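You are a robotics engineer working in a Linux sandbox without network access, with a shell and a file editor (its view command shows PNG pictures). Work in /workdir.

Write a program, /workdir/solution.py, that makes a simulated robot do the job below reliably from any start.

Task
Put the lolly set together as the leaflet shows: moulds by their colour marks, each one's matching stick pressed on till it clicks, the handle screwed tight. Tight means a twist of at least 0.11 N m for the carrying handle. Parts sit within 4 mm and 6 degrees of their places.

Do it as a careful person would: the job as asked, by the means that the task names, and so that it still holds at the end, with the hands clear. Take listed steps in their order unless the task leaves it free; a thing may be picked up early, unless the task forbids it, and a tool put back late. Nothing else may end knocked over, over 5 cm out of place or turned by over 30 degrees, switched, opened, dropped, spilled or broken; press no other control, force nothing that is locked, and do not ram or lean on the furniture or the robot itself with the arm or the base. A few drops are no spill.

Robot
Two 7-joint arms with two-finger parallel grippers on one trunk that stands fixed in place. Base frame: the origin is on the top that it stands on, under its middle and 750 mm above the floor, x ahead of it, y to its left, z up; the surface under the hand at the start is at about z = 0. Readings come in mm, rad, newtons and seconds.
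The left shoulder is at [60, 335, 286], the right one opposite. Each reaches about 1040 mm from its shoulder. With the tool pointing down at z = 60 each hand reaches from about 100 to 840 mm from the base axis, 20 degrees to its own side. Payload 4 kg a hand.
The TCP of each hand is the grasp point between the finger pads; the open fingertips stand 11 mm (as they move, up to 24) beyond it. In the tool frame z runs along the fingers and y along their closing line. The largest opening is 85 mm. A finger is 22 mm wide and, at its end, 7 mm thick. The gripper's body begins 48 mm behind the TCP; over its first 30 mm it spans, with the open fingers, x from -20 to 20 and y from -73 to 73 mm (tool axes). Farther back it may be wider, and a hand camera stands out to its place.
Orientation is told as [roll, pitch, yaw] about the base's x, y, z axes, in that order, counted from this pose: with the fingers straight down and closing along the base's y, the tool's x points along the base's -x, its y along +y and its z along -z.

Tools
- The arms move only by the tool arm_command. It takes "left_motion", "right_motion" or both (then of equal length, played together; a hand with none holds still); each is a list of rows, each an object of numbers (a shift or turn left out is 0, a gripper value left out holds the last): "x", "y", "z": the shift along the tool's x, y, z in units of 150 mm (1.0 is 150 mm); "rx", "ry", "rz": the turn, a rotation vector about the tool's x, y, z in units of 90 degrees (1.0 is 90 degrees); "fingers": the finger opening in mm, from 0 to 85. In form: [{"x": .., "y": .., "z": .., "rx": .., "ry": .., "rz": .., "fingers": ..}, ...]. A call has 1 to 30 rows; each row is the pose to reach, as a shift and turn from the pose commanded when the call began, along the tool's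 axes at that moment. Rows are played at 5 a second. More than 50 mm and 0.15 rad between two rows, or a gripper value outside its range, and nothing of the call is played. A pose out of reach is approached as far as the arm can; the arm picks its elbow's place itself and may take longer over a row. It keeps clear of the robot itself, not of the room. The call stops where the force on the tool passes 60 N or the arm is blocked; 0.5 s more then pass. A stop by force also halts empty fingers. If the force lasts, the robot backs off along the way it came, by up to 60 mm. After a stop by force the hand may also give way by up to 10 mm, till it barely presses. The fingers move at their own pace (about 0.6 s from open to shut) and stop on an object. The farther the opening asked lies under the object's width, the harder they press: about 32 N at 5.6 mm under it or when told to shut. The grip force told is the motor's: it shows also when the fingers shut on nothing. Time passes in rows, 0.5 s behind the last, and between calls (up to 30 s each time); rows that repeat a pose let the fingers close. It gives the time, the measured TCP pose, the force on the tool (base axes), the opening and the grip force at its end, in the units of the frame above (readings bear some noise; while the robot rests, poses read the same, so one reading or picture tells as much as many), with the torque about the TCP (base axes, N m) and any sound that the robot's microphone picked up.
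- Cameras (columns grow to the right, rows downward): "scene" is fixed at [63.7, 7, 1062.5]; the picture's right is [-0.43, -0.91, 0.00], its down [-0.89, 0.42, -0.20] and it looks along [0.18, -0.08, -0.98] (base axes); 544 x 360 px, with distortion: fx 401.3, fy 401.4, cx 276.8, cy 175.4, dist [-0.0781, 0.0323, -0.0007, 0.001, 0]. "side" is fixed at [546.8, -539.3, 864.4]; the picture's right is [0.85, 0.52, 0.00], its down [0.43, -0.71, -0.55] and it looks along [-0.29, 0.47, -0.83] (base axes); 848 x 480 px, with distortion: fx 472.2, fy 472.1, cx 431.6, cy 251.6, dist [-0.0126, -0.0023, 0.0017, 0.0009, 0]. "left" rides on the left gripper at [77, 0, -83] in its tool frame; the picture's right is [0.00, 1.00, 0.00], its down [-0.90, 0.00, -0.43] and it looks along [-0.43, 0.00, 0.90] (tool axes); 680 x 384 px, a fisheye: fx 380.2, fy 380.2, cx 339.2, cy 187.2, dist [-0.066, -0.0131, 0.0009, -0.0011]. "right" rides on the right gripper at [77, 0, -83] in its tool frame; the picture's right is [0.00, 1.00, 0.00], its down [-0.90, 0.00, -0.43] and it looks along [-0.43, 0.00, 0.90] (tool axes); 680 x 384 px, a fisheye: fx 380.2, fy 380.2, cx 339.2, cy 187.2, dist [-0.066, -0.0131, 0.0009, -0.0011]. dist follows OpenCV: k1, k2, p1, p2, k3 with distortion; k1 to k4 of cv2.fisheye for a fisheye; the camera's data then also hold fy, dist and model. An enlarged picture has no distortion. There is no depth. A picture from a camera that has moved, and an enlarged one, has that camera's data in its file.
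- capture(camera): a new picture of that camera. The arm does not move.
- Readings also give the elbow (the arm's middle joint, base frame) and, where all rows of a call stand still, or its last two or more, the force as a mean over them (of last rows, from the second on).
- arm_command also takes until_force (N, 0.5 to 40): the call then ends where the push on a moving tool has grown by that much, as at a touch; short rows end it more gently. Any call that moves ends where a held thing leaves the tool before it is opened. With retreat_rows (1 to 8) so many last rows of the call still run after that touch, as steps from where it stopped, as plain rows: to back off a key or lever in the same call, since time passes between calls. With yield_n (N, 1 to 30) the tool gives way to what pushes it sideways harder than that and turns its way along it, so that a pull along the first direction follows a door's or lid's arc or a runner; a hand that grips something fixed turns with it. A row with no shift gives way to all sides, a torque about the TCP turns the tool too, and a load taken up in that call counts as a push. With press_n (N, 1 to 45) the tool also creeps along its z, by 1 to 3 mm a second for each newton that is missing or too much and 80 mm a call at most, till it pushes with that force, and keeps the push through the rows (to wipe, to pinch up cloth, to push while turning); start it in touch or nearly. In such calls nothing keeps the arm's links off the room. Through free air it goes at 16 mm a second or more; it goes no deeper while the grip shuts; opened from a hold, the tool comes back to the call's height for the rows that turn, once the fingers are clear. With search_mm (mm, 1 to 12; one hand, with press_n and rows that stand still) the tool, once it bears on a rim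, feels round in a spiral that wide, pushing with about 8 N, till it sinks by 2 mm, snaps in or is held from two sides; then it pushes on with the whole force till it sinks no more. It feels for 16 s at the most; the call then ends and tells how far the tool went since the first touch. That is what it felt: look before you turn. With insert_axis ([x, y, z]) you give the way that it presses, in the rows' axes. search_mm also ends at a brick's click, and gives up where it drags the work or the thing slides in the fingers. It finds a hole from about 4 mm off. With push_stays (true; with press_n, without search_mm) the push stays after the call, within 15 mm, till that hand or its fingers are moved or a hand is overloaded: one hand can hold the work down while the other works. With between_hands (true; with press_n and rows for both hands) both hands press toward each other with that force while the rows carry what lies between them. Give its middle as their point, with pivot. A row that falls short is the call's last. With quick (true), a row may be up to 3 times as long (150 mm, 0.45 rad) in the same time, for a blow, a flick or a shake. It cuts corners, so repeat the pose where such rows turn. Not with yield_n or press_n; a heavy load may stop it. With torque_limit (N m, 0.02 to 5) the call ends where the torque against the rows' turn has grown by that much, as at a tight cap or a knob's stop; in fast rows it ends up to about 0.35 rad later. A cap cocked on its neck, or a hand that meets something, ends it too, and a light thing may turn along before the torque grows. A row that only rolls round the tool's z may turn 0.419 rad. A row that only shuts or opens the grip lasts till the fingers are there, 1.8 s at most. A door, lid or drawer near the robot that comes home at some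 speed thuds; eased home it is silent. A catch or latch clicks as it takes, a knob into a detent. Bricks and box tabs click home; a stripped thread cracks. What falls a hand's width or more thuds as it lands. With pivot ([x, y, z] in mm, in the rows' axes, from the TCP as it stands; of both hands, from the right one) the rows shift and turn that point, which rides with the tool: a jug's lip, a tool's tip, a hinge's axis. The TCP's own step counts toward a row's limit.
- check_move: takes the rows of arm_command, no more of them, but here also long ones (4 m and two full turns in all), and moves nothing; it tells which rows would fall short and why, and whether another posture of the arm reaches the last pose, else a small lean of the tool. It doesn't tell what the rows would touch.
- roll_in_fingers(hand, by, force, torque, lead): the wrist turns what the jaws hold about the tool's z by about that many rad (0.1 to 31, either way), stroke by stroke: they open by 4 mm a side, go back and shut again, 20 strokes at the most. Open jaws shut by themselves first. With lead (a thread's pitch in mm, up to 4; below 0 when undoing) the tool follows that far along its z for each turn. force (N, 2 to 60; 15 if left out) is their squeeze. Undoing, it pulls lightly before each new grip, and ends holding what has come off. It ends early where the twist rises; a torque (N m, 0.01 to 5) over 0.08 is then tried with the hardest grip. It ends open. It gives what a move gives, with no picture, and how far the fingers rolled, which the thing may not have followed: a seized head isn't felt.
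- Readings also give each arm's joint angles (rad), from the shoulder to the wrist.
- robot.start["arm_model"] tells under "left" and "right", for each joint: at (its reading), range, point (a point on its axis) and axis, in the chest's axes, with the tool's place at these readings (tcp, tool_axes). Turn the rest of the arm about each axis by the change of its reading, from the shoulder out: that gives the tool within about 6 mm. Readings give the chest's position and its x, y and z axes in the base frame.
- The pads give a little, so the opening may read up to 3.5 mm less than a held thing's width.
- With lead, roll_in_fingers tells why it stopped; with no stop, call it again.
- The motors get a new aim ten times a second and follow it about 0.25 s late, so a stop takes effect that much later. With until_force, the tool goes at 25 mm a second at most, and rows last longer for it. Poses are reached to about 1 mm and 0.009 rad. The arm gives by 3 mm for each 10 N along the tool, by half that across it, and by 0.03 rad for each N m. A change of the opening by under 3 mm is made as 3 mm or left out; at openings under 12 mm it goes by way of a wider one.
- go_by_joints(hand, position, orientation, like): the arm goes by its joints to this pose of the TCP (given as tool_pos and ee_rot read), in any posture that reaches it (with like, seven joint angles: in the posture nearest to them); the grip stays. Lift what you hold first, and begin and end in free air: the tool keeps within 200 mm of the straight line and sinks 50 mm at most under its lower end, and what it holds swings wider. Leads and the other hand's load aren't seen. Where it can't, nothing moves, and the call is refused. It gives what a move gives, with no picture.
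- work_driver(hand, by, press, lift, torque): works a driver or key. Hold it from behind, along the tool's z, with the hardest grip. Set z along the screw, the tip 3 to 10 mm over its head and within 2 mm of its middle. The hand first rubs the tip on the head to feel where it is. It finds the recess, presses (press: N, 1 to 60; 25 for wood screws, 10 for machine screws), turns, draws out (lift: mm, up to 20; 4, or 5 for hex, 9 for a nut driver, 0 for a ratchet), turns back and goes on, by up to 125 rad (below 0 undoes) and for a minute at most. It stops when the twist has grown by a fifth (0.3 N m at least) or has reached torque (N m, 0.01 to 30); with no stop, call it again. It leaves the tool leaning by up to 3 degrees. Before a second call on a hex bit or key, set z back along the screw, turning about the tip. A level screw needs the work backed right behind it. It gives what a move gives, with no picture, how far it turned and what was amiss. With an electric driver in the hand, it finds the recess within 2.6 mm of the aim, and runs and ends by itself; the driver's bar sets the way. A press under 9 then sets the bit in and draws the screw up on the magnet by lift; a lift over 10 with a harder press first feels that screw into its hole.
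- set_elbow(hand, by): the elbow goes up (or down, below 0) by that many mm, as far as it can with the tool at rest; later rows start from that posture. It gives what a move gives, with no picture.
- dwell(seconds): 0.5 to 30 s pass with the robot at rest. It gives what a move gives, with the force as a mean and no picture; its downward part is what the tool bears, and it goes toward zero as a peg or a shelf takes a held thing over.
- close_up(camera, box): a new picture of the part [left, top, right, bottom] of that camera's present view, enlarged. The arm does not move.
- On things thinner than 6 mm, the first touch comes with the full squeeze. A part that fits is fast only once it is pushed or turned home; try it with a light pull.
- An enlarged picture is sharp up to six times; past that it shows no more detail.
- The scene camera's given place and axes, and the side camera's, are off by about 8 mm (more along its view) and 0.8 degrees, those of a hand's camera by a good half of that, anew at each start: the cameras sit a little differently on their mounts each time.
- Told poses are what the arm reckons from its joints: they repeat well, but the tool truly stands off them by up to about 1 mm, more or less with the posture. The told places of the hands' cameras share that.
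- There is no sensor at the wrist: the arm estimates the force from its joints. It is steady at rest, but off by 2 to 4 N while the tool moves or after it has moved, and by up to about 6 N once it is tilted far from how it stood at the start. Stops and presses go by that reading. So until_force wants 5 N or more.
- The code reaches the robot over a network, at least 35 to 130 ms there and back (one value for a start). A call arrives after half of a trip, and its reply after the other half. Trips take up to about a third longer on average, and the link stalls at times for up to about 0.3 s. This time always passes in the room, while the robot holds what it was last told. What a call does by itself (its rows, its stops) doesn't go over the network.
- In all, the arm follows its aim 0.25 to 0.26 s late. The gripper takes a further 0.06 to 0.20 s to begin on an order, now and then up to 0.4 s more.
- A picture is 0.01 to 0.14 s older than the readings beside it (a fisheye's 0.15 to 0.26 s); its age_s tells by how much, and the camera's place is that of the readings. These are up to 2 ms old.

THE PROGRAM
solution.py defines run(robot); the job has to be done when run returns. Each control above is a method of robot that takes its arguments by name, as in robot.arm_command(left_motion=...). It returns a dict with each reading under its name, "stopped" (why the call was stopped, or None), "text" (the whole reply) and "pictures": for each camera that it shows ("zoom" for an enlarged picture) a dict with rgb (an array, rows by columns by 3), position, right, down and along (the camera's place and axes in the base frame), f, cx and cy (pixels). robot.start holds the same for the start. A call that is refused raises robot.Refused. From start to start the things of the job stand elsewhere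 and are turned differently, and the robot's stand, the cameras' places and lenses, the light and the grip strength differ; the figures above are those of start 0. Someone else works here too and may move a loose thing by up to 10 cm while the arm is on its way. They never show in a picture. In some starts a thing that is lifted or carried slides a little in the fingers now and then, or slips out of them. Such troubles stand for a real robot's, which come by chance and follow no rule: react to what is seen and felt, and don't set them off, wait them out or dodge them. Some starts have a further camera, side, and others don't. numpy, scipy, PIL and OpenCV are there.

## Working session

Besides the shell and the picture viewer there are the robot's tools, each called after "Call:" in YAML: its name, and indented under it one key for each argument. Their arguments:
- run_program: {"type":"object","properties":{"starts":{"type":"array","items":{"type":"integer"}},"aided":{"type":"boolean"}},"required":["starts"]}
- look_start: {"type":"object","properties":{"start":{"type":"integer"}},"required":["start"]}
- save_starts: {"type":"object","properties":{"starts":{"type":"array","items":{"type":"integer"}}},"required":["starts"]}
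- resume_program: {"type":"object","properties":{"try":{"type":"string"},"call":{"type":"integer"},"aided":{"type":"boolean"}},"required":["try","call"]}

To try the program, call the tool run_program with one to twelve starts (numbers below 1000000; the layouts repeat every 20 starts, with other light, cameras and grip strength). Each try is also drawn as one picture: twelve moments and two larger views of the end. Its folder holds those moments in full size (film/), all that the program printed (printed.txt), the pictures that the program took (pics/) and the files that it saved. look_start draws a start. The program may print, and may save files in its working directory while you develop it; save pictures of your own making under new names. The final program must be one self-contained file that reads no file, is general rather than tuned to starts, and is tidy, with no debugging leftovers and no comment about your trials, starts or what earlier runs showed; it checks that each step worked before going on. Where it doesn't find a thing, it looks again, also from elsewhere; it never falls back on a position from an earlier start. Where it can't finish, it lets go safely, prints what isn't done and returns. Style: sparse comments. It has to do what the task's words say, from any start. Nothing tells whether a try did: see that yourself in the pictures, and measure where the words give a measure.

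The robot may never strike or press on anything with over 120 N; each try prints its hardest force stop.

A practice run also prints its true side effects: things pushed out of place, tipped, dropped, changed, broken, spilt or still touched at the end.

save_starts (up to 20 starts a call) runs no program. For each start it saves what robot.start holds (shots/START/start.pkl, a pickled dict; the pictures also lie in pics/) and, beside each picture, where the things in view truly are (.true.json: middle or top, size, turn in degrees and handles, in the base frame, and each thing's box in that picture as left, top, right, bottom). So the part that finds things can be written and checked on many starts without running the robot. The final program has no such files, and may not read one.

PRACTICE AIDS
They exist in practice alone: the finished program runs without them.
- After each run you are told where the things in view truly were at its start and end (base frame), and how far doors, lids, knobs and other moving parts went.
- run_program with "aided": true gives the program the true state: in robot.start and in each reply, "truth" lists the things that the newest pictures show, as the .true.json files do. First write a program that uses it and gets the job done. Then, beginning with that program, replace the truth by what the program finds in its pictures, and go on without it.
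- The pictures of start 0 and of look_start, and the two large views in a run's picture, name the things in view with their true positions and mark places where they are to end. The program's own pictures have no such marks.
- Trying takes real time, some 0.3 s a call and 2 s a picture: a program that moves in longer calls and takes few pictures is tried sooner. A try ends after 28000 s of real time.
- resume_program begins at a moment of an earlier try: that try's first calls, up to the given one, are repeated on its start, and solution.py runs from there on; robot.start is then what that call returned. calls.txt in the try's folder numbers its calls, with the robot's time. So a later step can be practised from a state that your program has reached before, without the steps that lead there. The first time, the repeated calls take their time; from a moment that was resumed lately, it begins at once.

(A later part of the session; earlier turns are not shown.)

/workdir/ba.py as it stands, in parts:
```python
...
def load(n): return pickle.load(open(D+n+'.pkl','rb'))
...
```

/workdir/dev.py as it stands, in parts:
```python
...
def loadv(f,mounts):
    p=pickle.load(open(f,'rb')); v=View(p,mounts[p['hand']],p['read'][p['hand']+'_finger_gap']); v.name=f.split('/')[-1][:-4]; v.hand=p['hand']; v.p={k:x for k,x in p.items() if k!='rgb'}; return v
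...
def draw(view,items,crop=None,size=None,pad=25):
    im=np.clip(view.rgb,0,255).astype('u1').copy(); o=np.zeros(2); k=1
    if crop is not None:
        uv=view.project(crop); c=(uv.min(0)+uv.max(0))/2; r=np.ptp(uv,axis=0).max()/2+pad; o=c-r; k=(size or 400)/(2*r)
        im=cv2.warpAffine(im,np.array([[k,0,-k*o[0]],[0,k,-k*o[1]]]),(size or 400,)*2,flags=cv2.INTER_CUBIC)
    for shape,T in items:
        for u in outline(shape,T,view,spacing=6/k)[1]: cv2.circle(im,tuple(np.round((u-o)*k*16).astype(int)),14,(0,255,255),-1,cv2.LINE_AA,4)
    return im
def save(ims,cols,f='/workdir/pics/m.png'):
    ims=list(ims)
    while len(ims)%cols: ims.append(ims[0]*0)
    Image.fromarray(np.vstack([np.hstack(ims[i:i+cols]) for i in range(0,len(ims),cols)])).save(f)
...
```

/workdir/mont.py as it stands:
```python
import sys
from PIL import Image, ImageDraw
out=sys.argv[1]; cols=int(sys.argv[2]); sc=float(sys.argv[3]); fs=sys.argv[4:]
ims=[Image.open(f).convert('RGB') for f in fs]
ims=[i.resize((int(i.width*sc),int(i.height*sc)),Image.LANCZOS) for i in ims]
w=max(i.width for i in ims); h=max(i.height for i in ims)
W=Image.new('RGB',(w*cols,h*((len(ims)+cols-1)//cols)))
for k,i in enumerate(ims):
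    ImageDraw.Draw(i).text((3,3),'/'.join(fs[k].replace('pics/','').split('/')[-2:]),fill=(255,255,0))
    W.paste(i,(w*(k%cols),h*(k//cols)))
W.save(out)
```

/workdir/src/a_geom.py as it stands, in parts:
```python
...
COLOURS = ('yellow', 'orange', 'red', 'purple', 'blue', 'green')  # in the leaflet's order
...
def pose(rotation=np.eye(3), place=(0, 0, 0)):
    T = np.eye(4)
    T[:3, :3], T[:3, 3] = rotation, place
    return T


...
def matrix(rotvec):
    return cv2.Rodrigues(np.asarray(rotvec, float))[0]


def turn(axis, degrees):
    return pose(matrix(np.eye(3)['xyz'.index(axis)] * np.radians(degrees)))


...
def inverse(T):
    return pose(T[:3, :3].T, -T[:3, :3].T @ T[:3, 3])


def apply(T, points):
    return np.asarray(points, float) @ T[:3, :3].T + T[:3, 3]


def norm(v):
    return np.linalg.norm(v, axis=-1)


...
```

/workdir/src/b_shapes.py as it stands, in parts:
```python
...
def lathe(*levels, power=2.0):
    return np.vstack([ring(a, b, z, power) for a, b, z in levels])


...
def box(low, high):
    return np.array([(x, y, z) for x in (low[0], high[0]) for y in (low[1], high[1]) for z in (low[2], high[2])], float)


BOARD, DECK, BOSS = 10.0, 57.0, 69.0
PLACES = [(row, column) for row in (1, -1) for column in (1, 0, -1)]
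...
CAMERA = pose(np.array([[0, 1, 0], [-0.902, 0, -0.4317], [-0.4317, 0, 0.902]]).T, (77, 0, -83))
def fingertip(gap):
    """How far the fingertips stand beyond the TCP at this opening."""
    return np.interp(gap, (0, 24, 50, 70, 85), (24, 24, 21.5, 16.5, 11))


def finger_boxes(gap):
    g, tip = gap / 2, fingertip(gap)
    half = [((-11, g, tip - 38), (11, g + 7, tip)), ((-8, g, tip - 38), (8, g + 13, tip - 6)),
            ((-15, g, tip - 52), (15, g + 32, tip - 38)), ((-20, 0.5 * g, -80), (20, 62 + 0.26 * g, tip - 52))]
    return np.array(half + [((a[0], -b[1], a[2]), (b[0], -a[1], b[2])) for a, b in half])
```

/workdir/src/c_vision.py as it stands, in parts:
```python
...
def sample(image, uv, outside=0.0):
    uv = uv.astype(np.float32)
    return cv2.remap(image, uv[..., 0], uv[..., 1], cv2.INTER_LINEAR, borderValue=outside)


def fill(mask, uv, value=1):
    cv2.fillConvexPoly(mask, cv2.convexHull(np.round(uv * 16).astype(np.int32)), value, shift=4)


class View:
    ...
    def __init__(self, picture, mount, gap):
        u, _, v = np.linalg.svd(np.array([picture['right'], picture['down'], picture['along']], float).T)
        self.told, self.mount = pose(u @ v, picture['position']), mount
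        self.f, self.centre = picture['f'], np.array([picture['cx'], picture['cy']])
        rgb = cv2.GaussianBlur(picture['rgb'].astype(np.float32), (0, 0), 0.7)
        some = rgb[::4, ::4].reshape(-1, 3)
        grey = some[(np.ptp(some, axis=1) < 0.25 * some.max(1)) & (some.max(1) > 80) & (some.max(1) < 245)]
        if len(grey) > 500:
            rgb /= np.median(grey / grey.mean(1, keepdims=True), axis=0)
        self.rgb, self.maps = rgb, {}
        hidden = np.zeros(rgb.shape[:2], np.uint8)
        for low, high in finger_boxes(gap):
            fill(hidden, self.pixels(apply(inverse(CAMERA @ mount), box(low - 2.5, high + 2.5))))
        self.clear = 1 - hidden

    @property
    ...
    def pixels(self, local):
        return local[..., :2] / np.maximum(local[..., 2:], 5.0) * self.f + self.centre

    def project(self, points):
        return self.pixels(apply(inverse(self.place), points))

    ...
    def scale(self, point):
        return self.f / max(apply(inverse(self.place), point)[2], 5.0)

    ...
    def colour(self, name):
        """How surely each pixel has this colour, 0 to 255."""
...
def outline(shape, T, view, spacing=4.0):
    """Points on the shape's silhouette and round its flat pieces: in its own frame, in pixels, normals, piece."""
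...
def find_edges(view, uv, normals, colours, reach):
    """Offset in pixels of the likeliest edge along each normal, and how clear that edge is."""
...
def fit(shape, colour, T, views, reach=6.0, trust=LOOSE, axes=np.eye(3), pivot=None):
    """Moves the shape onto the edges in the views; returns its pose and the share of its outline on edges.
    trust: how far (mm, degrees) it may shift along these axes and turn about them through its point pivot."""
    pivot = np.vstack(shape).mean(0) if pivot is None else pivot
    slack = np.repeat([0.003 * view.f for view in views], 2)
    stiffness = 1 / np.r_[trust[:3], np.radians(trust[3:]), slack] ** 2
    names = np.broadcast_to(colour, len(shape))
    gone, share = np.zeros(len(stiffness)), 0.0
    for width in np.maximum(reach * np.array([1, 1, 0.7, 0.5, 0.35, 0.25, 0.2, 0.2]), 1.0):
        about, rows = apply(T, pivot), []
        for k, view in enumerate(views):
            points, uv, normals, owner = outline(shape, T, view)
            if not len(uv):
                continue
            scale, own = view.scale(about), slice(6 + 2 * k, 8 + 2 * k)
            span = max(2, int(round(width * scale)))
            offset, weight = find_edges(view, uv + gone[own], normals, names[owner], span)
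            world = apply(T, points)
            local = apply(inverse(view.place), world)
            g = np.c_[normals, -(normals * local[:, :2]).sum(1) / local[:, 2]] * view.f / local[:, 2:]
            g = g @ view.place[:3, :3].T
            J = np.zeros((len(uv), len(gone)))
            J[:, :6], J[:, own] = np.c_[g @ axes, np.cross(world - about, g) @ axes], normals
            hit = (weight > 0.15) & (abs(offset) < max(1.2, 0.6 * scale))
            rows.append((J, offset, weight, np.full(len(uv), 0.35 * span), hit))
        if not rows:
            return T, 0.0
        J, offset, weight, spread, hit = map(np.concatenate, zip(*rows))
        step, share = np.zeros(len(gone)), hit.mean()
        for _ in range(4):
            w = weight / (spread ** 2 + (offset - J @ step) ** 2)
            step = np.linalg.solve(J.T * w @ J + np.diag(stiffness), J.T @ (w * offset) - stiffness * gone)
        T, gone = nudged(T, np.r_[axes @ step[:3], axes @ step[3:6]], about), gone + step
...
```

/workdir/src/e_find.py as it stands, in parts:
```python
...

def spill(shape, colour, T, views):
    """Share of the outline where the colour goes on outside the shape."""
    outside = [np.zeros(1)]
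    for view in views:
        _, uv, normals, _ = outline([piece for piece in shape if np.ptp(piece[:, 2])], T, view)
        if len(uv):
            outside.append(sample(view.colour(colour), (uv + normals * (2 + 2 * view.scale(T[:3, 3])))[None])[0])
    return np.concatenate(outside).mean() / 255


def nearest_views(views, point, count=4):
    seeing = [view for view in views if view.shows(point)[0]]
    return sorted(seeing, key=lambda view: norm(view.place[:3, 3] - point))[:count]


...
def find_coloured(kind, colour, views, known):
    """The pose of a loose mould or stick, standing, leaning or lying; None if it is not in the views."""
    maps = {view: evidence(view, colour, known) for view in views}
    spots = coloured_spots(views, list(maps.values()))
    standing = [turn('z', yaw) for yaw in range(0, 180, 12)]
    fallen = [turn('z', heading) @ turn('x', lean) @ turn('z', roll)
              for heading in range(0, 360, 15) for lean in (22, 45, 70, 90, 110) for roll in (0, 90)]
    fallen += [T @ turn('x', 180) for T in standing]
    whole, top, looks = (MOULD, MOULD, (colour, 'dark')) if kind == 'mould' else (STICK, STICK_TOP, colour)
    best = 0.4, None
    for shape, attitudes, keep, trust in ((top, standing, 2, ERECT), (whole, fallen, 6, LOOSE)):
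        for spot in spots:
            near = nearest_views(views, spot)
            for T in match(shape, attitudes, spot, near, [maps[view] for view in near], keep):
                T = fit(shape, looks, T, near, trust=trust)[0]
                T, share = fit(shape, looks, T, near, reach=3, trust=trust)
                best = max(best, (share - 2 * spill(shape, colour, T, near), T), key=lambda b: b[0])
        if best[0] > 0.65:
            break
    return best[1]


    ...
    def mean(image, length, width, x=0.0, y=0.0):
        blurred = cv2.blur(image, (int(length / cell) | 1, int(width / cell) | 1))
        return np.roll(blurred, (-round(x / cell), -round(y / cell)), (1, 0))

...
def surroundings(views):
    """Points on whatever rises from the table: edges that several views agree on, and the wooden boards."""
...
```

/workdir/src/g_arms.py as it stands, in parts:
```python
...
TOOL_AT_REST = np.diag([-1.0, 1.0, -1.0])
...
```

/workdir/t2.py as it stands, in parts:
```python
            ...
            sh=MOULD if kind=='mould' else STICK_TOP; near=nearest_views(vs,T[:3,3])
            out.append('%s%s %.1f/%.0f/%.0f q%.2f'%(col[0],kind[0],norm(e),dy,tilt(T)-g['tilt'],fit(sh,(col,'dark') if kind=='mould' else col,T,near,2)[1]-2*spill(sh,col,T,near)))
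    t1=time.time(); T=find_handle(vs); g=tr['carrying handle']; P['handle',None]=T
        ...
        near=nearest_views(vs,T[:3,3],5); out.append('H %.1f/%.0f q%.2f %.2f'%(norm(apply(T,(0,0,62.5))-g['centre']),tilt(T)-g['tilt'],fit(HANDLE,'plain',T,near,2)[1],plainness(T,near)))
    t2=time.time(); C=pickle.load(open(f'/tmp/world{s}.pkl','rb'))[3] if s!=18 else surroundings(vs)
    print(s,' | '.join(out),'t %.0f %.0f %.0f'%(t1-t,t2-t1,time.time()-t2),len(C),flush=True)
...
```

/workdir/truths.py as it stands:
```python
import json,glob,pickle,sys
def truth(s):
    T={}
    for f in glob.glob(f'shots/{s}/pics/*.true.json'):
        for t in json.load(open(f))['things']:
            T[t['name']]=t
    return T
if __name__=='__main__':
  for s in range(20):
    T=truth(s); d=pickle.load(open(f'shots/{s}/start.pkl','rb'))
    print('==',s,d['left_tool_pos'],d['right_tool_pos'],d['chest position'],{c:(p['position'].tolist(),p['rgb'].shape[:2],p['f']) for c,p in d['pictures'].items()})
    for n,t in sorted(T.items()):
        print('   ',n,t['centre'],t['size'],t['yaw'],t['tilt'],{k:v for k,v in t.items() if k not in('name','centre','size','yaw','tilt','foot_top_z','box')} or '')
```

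View /workdir/pics/m.png

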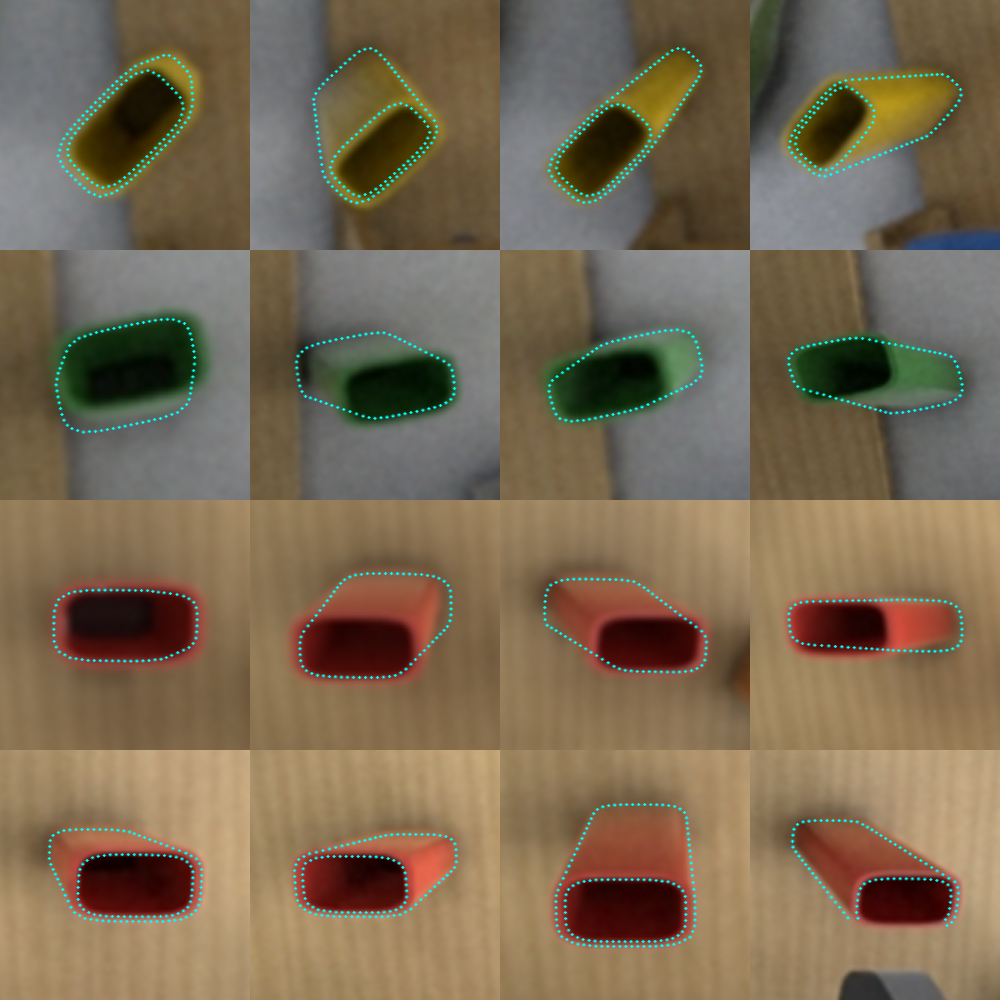

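```bash
cd /workdir; python - <<'E'
p='src/c_vision.py'; s=open(p).read()
s=s.replace('''    slack = np.repeat([0.003 * view.f for view in views], 2)
    stiffness = 1 / np.r_[trust[:3], np.radians(trust[3:]), slack] ** 2
''','''    slack = np.ravel([(0.002 * view.f, 0.002 * view.f, 0.0005 * view.f, 0.0005 * view.f) for view in views])
    stiffness = 1 / np.r_[trust[:3], np.radians(trust[3:]), slack] ** 2  # each view may be shifted, and its edges swollen
''')
s=s.replace('''slice(6 + 2 * k, 8 + 2 * k)''','''slice(6 + 4 * k, 10 + 4 * k)''')
s=s.replace('''            offset, weight = find_edges(view, uv + gone[own], normals, names[owner], span)
''','''            J = np.zeros((len(uv), len(gone)))
            J[:, own] = np.c_[normals, names[owner] == 'dark', names[owner] != 'dark']
            offset, weight = find_edges(view, uv + (J @ gone)[:, None] * normals, normals, names[owner], span)
''')
s=s.replace('''            J = np.zeros((len(uv), len(gone)))
            J[:, :6], J[:, own] = np.c_[g @ axes, np.cross(world - about, g) @ axes], normals
''','''            J[:, :6] = np.c_[g @ axes, np.cross(world - about, g) @ axes]
''')
open(p,'w').write(s)
p='src/e_find.py'; s=open(p).read()
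a=s.index("def spill("); b=s.index("def nearest_views")
s=s[:a]+'''def stray(shape, colour, T, views):
    """How much the colour goes on outside the shape, and how much other colours show inside it."""
    solid = [piece for piece in shape if np.ptp(piece[:, 2])]
    weights = np.random.default_rng(0).dirichlet(np.full(len(solid[0]), 0.1), 60)
    outside, inside = [np.zeros(1)], np.full(len(COLOURS), 1.0)
    for view in views:
        _, uv, normals, _ = outline(solid, T, view)
        if len(uv):
            outside.append(sample(view.colour(colour), (uv + normals * (2 + 2 * view.scale(T[:3, 3])))[None])[0])
            inside += [sample(view.colour(name), view.project(apply(T, weights @ solid[0]))[None]).sum() for name in COLOURS]
    return 2 * np.concatenate(outside).mean() / 255 + max(0, 0.75 - inside[COLOURS.index(colour)] / inside.sum())


'''+s[b:]
s=s.replace("share - 2 * spill(shape, colour, T, near)","share - stray(shape, colour, T, near)")
s=s.replace("    fallen += [T @ turn('x', 180) for T in standing]\n","")
s=s.replace("if best[0] > 0.65:","if best[0] > 0.55:")
open(p,'w').write(s)
s=open('t2.py').read()
s=s.replace("2*spill","stray").replace("if s!=18 else surroundings(vs)","").replace("%.1f/%.0f/%.0f q%.2f'%(col[0],kind[0],norm(e),","%.0f,%.0f/%.0f/%.0f q%.2f'%(col[0],kind[0],norm(e[:2]),e[2],")
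open('t2.py','w').write(s)
E
export OMP_NUM_THREADS=1 OPENBLAS_NUM_THREADS=1; (python t2.py 0 1 6 8 9 > /tmp/a.txt &  python t2.py 11 13 14 15 18 > /tmp/b.txt; wait); cat /tmp/a.txt /tmp/b.txt
```

```text
0 ym 2,-2/0/0 q0.82 | om 1,-2/0/0 q0.77 | rm 1,-3/0/0 q0.71 | pm 1,-3/-1/0 q0.74 | bm 1,-2/0/1 q0.95 | gm 1,-3/1/0 q0.65 | ys 1,0/1/0 q0.96 | os 0,-2/-1/0 q0.82 | rs 1,-3/-0/0 q1.00 | ps 1,-1/0/0 q1.00 | bs 1,-2/-0/0 q0.99 | gs 1,-2/2/0 q0.98 | H 0.2/-1 q0.97 0.95 t 21 8 0 32552
1 ym 2,-2/-1/0 q0.80 | om 1,-1/-0/1 q0.96 | rm 1,-2/-0/0 q0.66 | pm 2,-5/-0/0 q0.64 | bm 2,-2/-0/1 q0.95 | gm 2,-5/-0/0 q0.59 | ys 1,1/0/0 q0.91 | os 3,-4/-0/0 q0.86 | rs 2,-2/-0/0 q0.92 | ps 1,-0/0/0 q0.98 | bs 3,-5/-1/0 q0.95 | gs 1,0/-0/0 q0.94 | H 1.2/-0 q0.98 0.95 t 29 9 0 33147
6 ym 2,-1/0/0 q0.79 | om 1,-2/1/-1 q0.98 | rm 0,-3/-1/0 q0.59 | pm 1,-4/-1/0 q0.69 | bm 1,-2/0/0 q0.75 | gm 2,-4/0/0 q0.64 | ys 0,-2/-0/0 q0.99 | os 2,-2/-1/0 q0.85 | rs 2,-3/-1/0 q0.98 | ps 1,-1/-0/0 q0.99 | bs 2,-2/-1/0 q0.98 | gs 1,-2/-0/0 q0.97 | H 3.3/-1 q0.94 0.98 t 18 9 0 33428
8 ym 1,-1/-1/-1 q0.96 | om 1,-1/-0/1 q0.96 | rm 2,-4/1/0 q0.61 | pm 0,-2/0/0 q0.80 | bm 1,-4/-0/0 q0.69 | gm 0,-3/-0/0 q0.63 | ys 1,-1/0/0 q0.97 | os 0,-1/-0/0 q0.82 | rs 1,-2/-0/0 q1.00 | ps 1,-1/1/0 q0.97 | bs 0,-2/-0/0 q1.00 | gs 1,-1/1/0 q0.97 | H 1.7/0 q1.00 0.96 t 26 8 0 32354
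9 ym 2,-3/-2/0 q0.64 | om 1,-2/1/0 q0.80 | rm 2,-3/1/0 q0.79 | pm 2,-4/-1/0 q0.65 | bm 1,-4/0/0 q0.79 | gm 2,-4/0/0 q0.59 | ys 2,-2/1/0 q0.96 | os 3,-4/-0/0 q0.84 | rs 3,-3/-0/0 q0.95 | ps 1,-2/0/0 q0.96 | bs 2,-2/-0/0 q0.92 | gs 1,-1/1/0 q0.94 | H 2.2/0 q0.95 0.93 t 14 8 0 31306
11 ym 1,2/2/-2 q0.98 | om 2,-2/1/0 q0.82 | rm 2,-3/0/0 q0.75 | pm 2,-2/-1/0 q0.77 | bm 2,-2/10/-0 q0.96 | gm 2,-3/-0/0 q0.68 | ys 2,-0/1/0 q0.93 | os 2,-0/-1/0 q0.82 | rs 2,-1/-1/0 q1.00 | ps 3,-1/0/0 q0.99 | bs 2,-1/-1/0 q0.99 | gs 2,-1/1/0 q0.98 | H 2.9/0 q0.97 0.98 t 29 10 0 28427
13 ym 1,-2/-1/0 q0.85 | om 2,-2/0/0 q0.68 | rm 1,-3/-0/0 q0.69 | pm 1,-3/-1/0 q0.65 | bm 1,-3/0/0 q0.76 | gm 3,-5/-2/8 q0.92 | ys 2,-1/1/0 q0.92 | os 2,-3/-2/0 q0.90 | rs 2,-3/-1/0 q0.96 | ps 2,-1/0/0 q0.98 | bs 2,-2/-1/0 q0.95 | gs 1,2/0/0 q0.91 | H 3.0/-0 q0.97 0.98 t 23 9 0 33395
14 ym 1,-0/0/0 q0.73 | om 1,-3/0/0 q0.74 | rm 1,-4/-1/0 q0.58 | pm 2,-2/-1/0 q0.72 | bm 2,-5/-1/0 q0.59 | gm 1,-4/1/0 q0.62 | ys 1,-3/1/0 q0.98 | os 2,-1/-0/0 q0.93 | rs 3,-2/-0/0 q0.98 | ps 1,-2/0/0 q0.97 | bs 2,-1/-1/0 q0.99 | gs 1,-2/1/0 q0.98 | H 2.0/0 q0.97 0.93 t 12 9 0 30428
15 ym 1,-1/-1/0 q0.80 | om 1,-3/0/-1 q0.98 | rm 0,-3/0/0 q0.72 | pm 0,-3/0/0 q0.80 | bm 1,-2/0/0 q0.76 | gm 1,-1/-1/-0 q0.98 | ys 1,0/1/0 q0.99 | os 1,-3/-1/0 q0.84 | rs 1,-3/-0/0 q0.96 | ps 1,1/0/0 q0.96 | bs 2,-1/-0/0 q1.00 | gs 1,1/1/0 q0.95 | H 0.7/0 q0.90 0.91 t 28 9 0 32429
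18 ym 2,2/-4/-3 q0.96 | om 1,-1/1/0 q0.74 | rm 1,-3/1/0 q0.72 | pm 2,-4/0/0 q0.76 | bm 1,-3/0/0 q0.75 | gm 1,-5/1/0 q0.62 | ys 2,1/1/0 q0.95 | os 2,-4/-0/0 q0.81 | rs 2,-3/-0/0 q0.97 | ps 1,-0/1/0 q0.99 | bs 2,-2/0/0 q0.98 | gs 1,-1/1/0 q0.99 | H 0.7/-1 q0.97 1.00 t 19 8 0 31588
```

```bash
cd /workdir; cat > t5.py <<'E'
from dev import *
def top(C,k=1.0):
    im=np.zeros((int(620*k),int(1500*k),3),'u1')
    C=C[np.argsort(C[:,2])]; col=cv2.applyColorMap(np.clip(np.sqrt(np.maximum(C[:,2],0)/270)*255,0,255).astype('u1')[:,None],cv2.COLORMAP_TURBO)[:,0,::-1]
    for p,c in zip(C,col): cv2.circle(im,(int((750-p[1])*k),int((680-p[0])*k)),1,c.tolist(),-1)
    return im
if __name__=='__main__':
    save([top(pickle.load(open(f'/tmp/world{s}.pkl','rb'))[3]) for s in sys.argv[1:]],1)
E
python t5.py 15 9
```

```text
(no output)
```

View /workdir/pics/m.png

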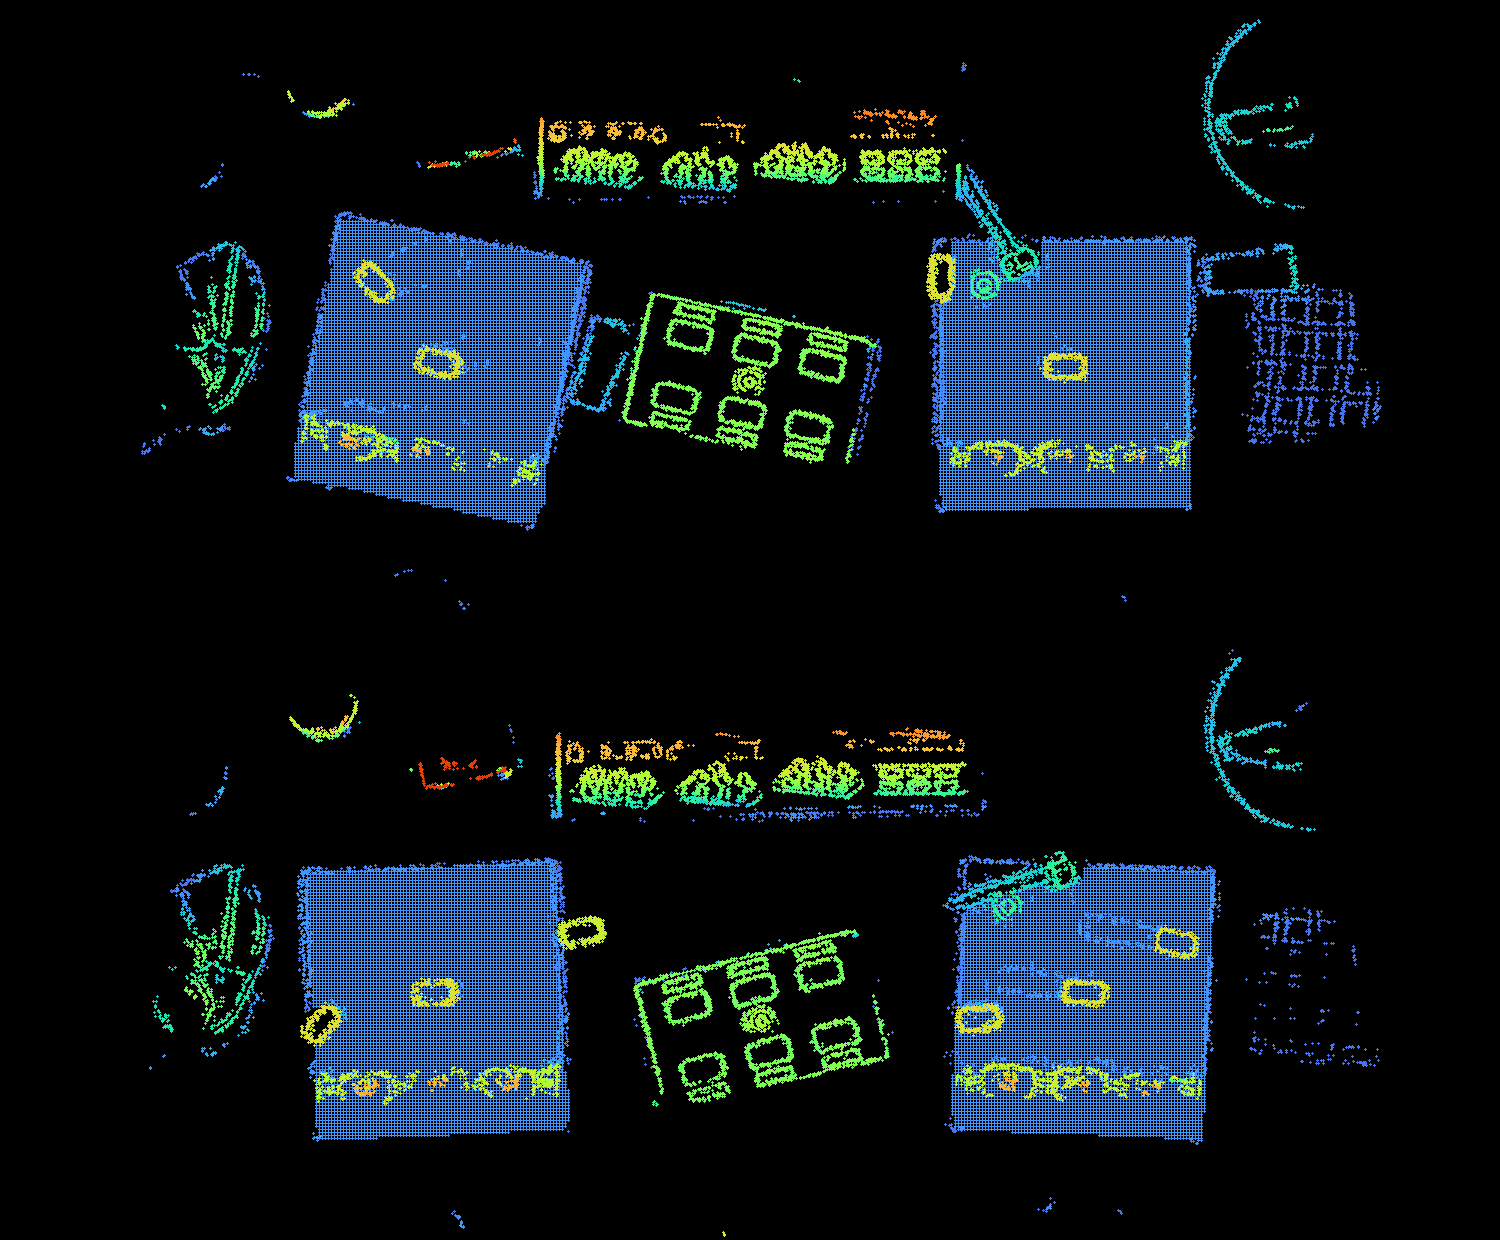

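```bash
cd /workdir; ls shots/15/pics; python mont.py pics/m2.png 2 1.0 shots/15/pics/*scene.png shots/11/pics/*scene.png shots/13/pics/*scene.png shots/8/pics/*scene.png
```

```text
000_left.json
000_left.png
000_left.true.json
000_right.json
000_right.png
000_right.true.json
000_scene.json
000_scene.png
000_scene.true.json
000_side.json
000_side.png
000_side.true.json
```

View /workdir/pics/m2.png

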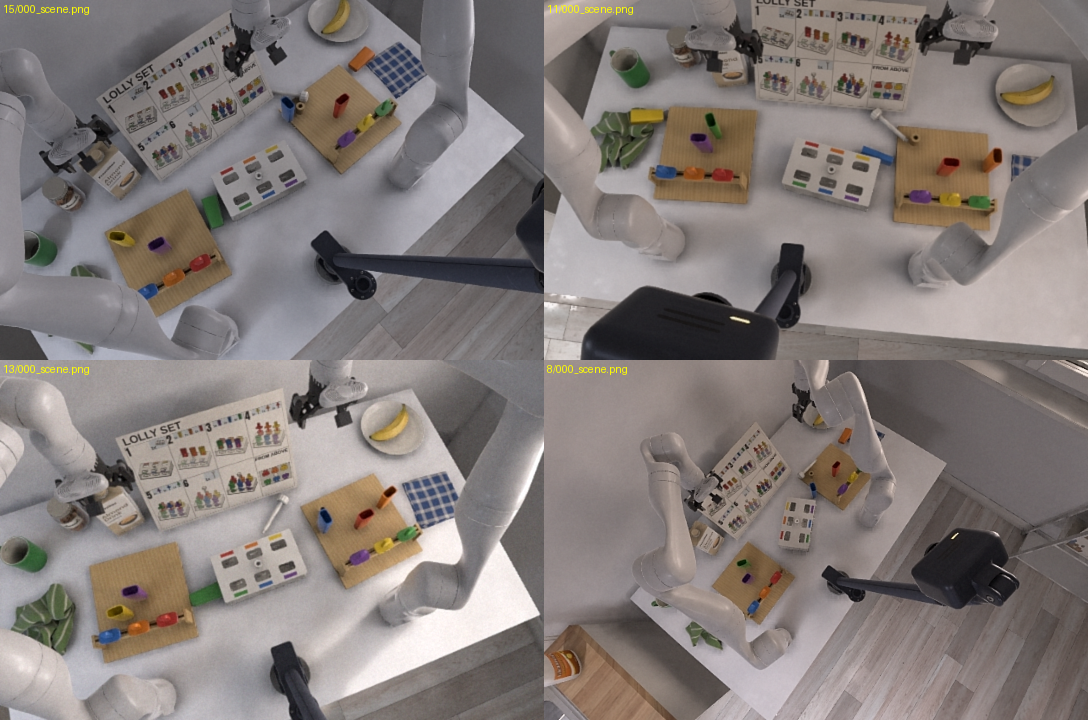

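```bash
cd /workdir; python - <<'E'
p='src/b_shapes.py'; s=open(p).read()
s=s[:s.index("def finger_boxes")]+'''def fingers(gap):
    """Both fingertips, then both linkages."""
    g, tip = gap / 2, fingertip(gap)
    pad = (g, tip), (g + 7, tip), (g + 9, tip - 14), (g + 13, tip - 38), (g, tip - 38)
    links = (g + 2, tip - 38), (g + 14, tip - 38), (g + 31, tip - 46), (62 + 0.26 * g, -60), (62 + 0.2 * g, -72 - 0.5 * g), (8, -95)
    half = [np.array([(x, y, z) for x in (-width, width) for y, z in side]) for width, side in ((11, pad), (18, links))]
    return [piece * (1, way, 1) for piece in half for way in (1, -1)]


WRIST = [np.vstack([box((-20, -22, -48), (20, 22, -78)), lathe((38, 42, -95), (38, 42, -140))]),
         lathe((47, 47, -138), (47, 47, -360)), box((-56, -17, -120), (-30, 17, -80)),
         box((30, -16, -135), (99, 16, -78)), box((30, -46, -190), (82, 46, -138))]


'''
open(p,'w').write(s)
p='src/c_vision.py'; s=open(p).read()
s=s.replace('''        for low, high in finger_boxes(gap):
            fill(hidden, self.pixels(apply(inverse(CAMERA @ mount), box(low - 2.5, high + 2.5))))
        self.clear = 1 - hidden
''','''        for piece in fingers(gap):
            fill(hidden, self.pixels(apply(inverse(CAMERA @ mount), grown(piece, 2))))
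        self.clear = 1 - hidden
''')
open(p,'w').write(s)
p='src/b_shapes.py'; s=open(p).read()
s=s.replace('''BOARD, DECK''','''def grown(piece, margin):
    return (piece[:, None] + box([-margin] * 3, [margin] * 3)).reshape(-1, 3)


BOARD, DECK''',1)
open(p,'w').write(s)
E
cat > t4.py <<'E'
from dev import *
m={'left':pose(matrix(np.radians([.21,-.16,.29])),(.8,-4.1,-.2)),'right':pose(matrix(np.radians([.3,-.02,.03])),(-.6,-4.3,1.1))}
ims=[]
for k in range(5):
    v=loadv(f'runs/004_start0/g{k}.pkl',m); r=v.p['read']
    T=pose(Rotation.from_euler('xyz',r['right_ee_rot']).as_matrix()@TOOL_AT_REST,r['right_tool_pos'])
    ims.append(draw(v,[([p],T) for p in fingers(r['right_finger_gap'])+WRIST],apply(T,box((-60,-60,-190),(60,60,20))),500,0))
v=loadv(f'runs/006_start0/a1.pkl',m); ims.append(cv2.resize((np.clip(v.rgb,0,255)*0.6+100*(1-v.clear[...,None])).astype('u1'),(500,500)))
save(ims,3)
E
python t4.py
```

```text
(no output)
```

View /workdir/pics/m.png

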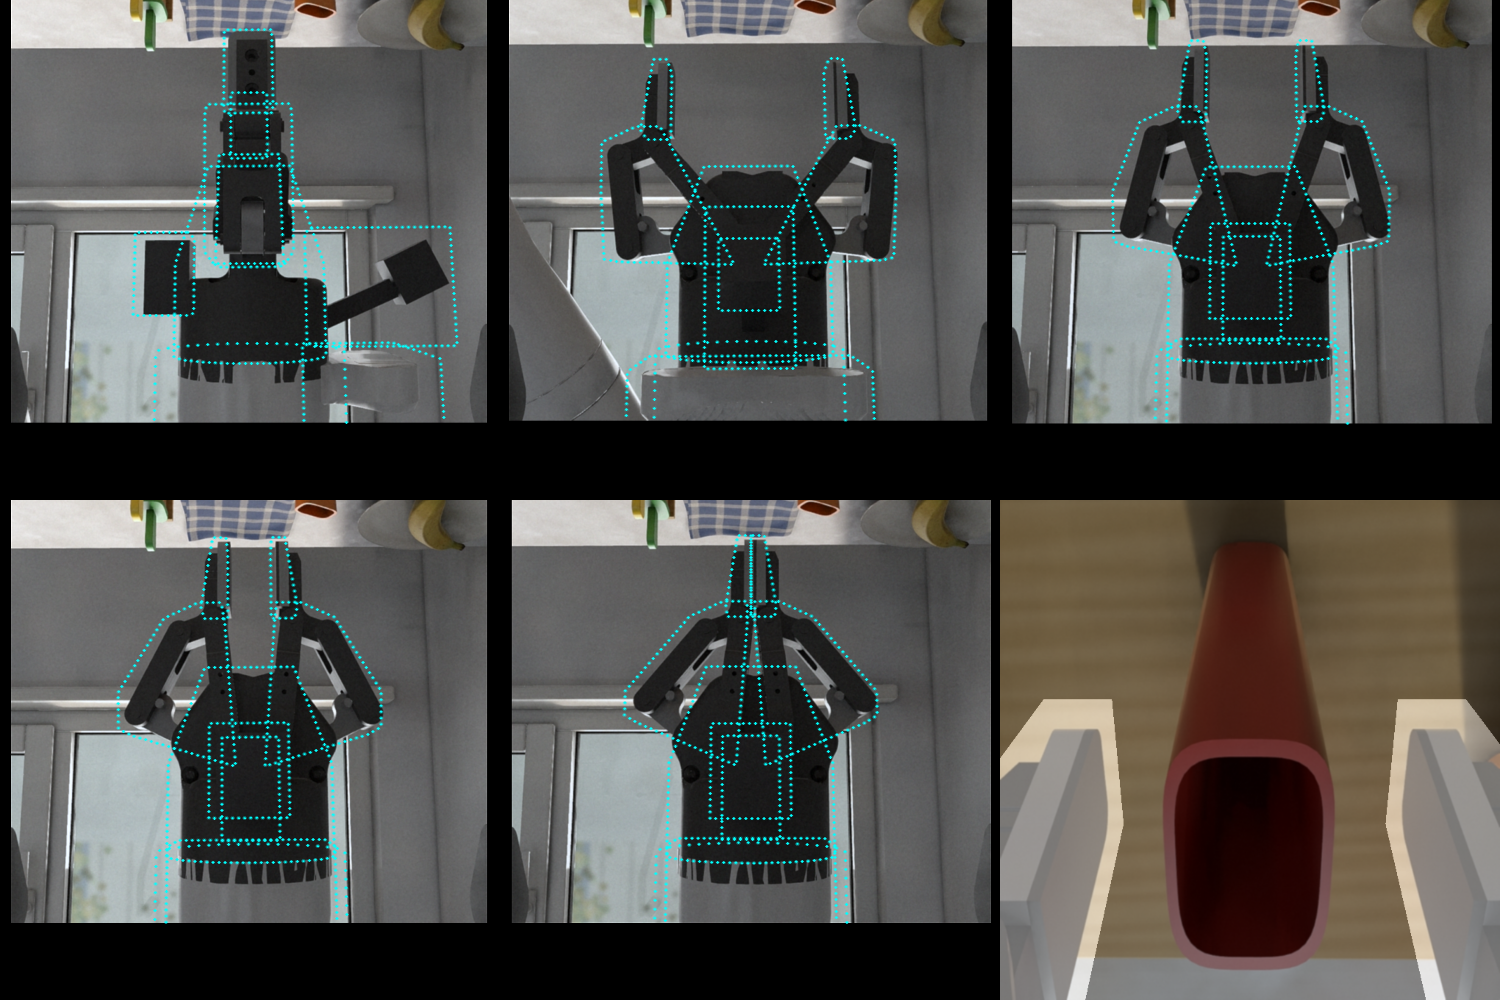

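```bash
cd /workdir; sed -i 's/(g + 9, tip - 14)/(g + 11.5, tip - 7)/' src/b_shapes.py; sed -i 's/grown(piece, 2)/grown(piece, 1.5)/' src/c_vision.py; sed -n '/^def run/,$p' runs/005_start9/solution.py; cut -c1-250 runs/007_start0/log.txt | tail -22; cat runs/007_start0/printed.txt | head
```

```text
def run(robot):
    b=B(robot)
    S=[t for t in robot.start['truth'] if t['name']=='lolly stand'][0]['centre']; S=[S[0],S[1],56]
    for h in('left','right'):
        p,R=b.pose(h); go(b,h,[380,300 if h=='left' else -300,440],R,settle=0)
    for h,ys in(('left',[60,170,280,390,500]),('right',[-50,-165,-280,-395,-510])):
        for i,y in enumerate(ys):
            R=tool(0,12); x=(330,430)[(i+(h=='left'))%2]
            go(b,h,np.array([x,y,530])-R@CAM,R)
            zoom(b,h,230,f'v{h[0]}{i}',c=(339,60))
    for h,sg in(('left',-1),('right',1)):
        for i,(phi,pitch,d) in enumerate([(0,0,280),(90,0,280),(180,0,280),(90,25,300)]):
            view(b,h,S,d,phi*sg,pitch,f's{h[0]}{i}',160)
        go(b,h,[380,-sg*330,380],tool(0))
#43 t79 arm_ {'right_motion': 2} [330.4, -50.1, 290.5] F[-1.6, 0.8, -0.1] M[-0.03, -0.01, -0.02] gap 45.1/0.2  
#44 t82 arm_ {'right_motion': 9} [349.2, -329.6, 329.1] F[-0.4, 3.5, 1.0] M[-0.58, 0.01, 0.23] gap 45.1/0.1  
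#45 t86 arm_ {'left_motion': 21, 'right_motion': 21} [295.6, -62.6, 211.2] F[-0.7, 1.5, -0.8] M[-0.34, -0.16, -0.01] gap 31.1/32.0 [344.4, -197.0, 221.1] F[-0.8, 2.0, -0.2] M[-0.29, -0.07, 0.17] gap 45.1/0.1  
#46 pic left [223, 112, 452, 341]
#47 pic right [208, 88, 470, 350]
[('lolly stand', [295.0, -62.0, 35.0], -90.0, 0, {}), ('carrying handle', [296.0, -61.0, 144.0], -176.0, 1, {})]
[295.4 -62.6  81.2] yaw 180.0 tilt 0.0 [297.6 -63.8  81.4] yaw -178.9 tilt 1.4 0.9702380952380952
[295.4 -62.6  81.2] yaw 180.0 tilt 0.0 [297.4 -63.   81. ] yaw -179.4 tilt 1.2 0.8913043478260869
[295.4 -62.6  81.2] yaw 180.0 tilt 0.0 [297.6 -63.7  81.1] yaw -179.7 tilt 1.5 0.9170854271356784
#48 t88 arm_ {'left_motion': 3} [295.9, -63.6, 205.0] F[0.7, 2.4, -0.8] M[-0.43, -0.04, 0.01] gap 31.1/31.9  
#49 t90 arm_ {'left_motion': 11, 'until_force': 6} [295.6, -64.4, 195.2] F[0.9, 0.3, -0.9] M[0.03, -0.01, 0.12] gap 31.1/31.5 STOP stopped in row 8 (left hand): touch 
#50 pic right [229, 40, 449, 260]
[('lolly stand', [295.0, -62.0, 35.0], -90.0, 0, {}), ('carrying handle', [295.0, -62.0, 128.0], -177.0, 0, {})]
#51 t113 roll {'hand': 'left', 'by': 6, 'lead': 1.5} [295.2, -62.4, 193.7] F[-0.3, 1.6, -0.8] M[-0.16, -0.14, 0.02] gap 46.9/0.0  fingers rolled: 6.004|strokes: 3
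#52 pic right [208, 88, 470, 350]
[('lolly stand', [295.0, -62.0, 35.0], -90.0, 0, {}), ('carrying handle', [295.0, -62.0, 126.0], -163.0, 0, {})]
#53 t182 roll {'hand': 'left', 'by': 31, 'lead': 1.5, 'torque': 0.18} [294.7, -62.5, 189.2] F[-0.4, 0.3, -1.2] M[0.08, -0.24, -0.05] gap 45.8/0.1 STOP the twist at the wrist rose to the torque asked for fingers rolled: 12.252|strokes: 6|stopped: the 
#54 pic right [208, 88, 470, 350]
[('lolly stand', [295.0, -62.0, 35.0], -91.0, 0, {}), ('carrying handle', [295.0, -62.0, 122.0], -175.0, 0, {})]
#55 t183 arm_ {'left_motion': 3} [294.5, -62.4, 249.5] F[-1.1, 1.0, -0.7] M[-0.14, -0.16, -0.05] gap 45.8/0.0  
#56 pic right [208, 88, 470, 350]
[('lolly stand', [295.0, -62.0, 35.0], -91.0, 0, {}), ('carrying handle', [295.0, -62.0, 122.0], -175.0, 0, {})]
```

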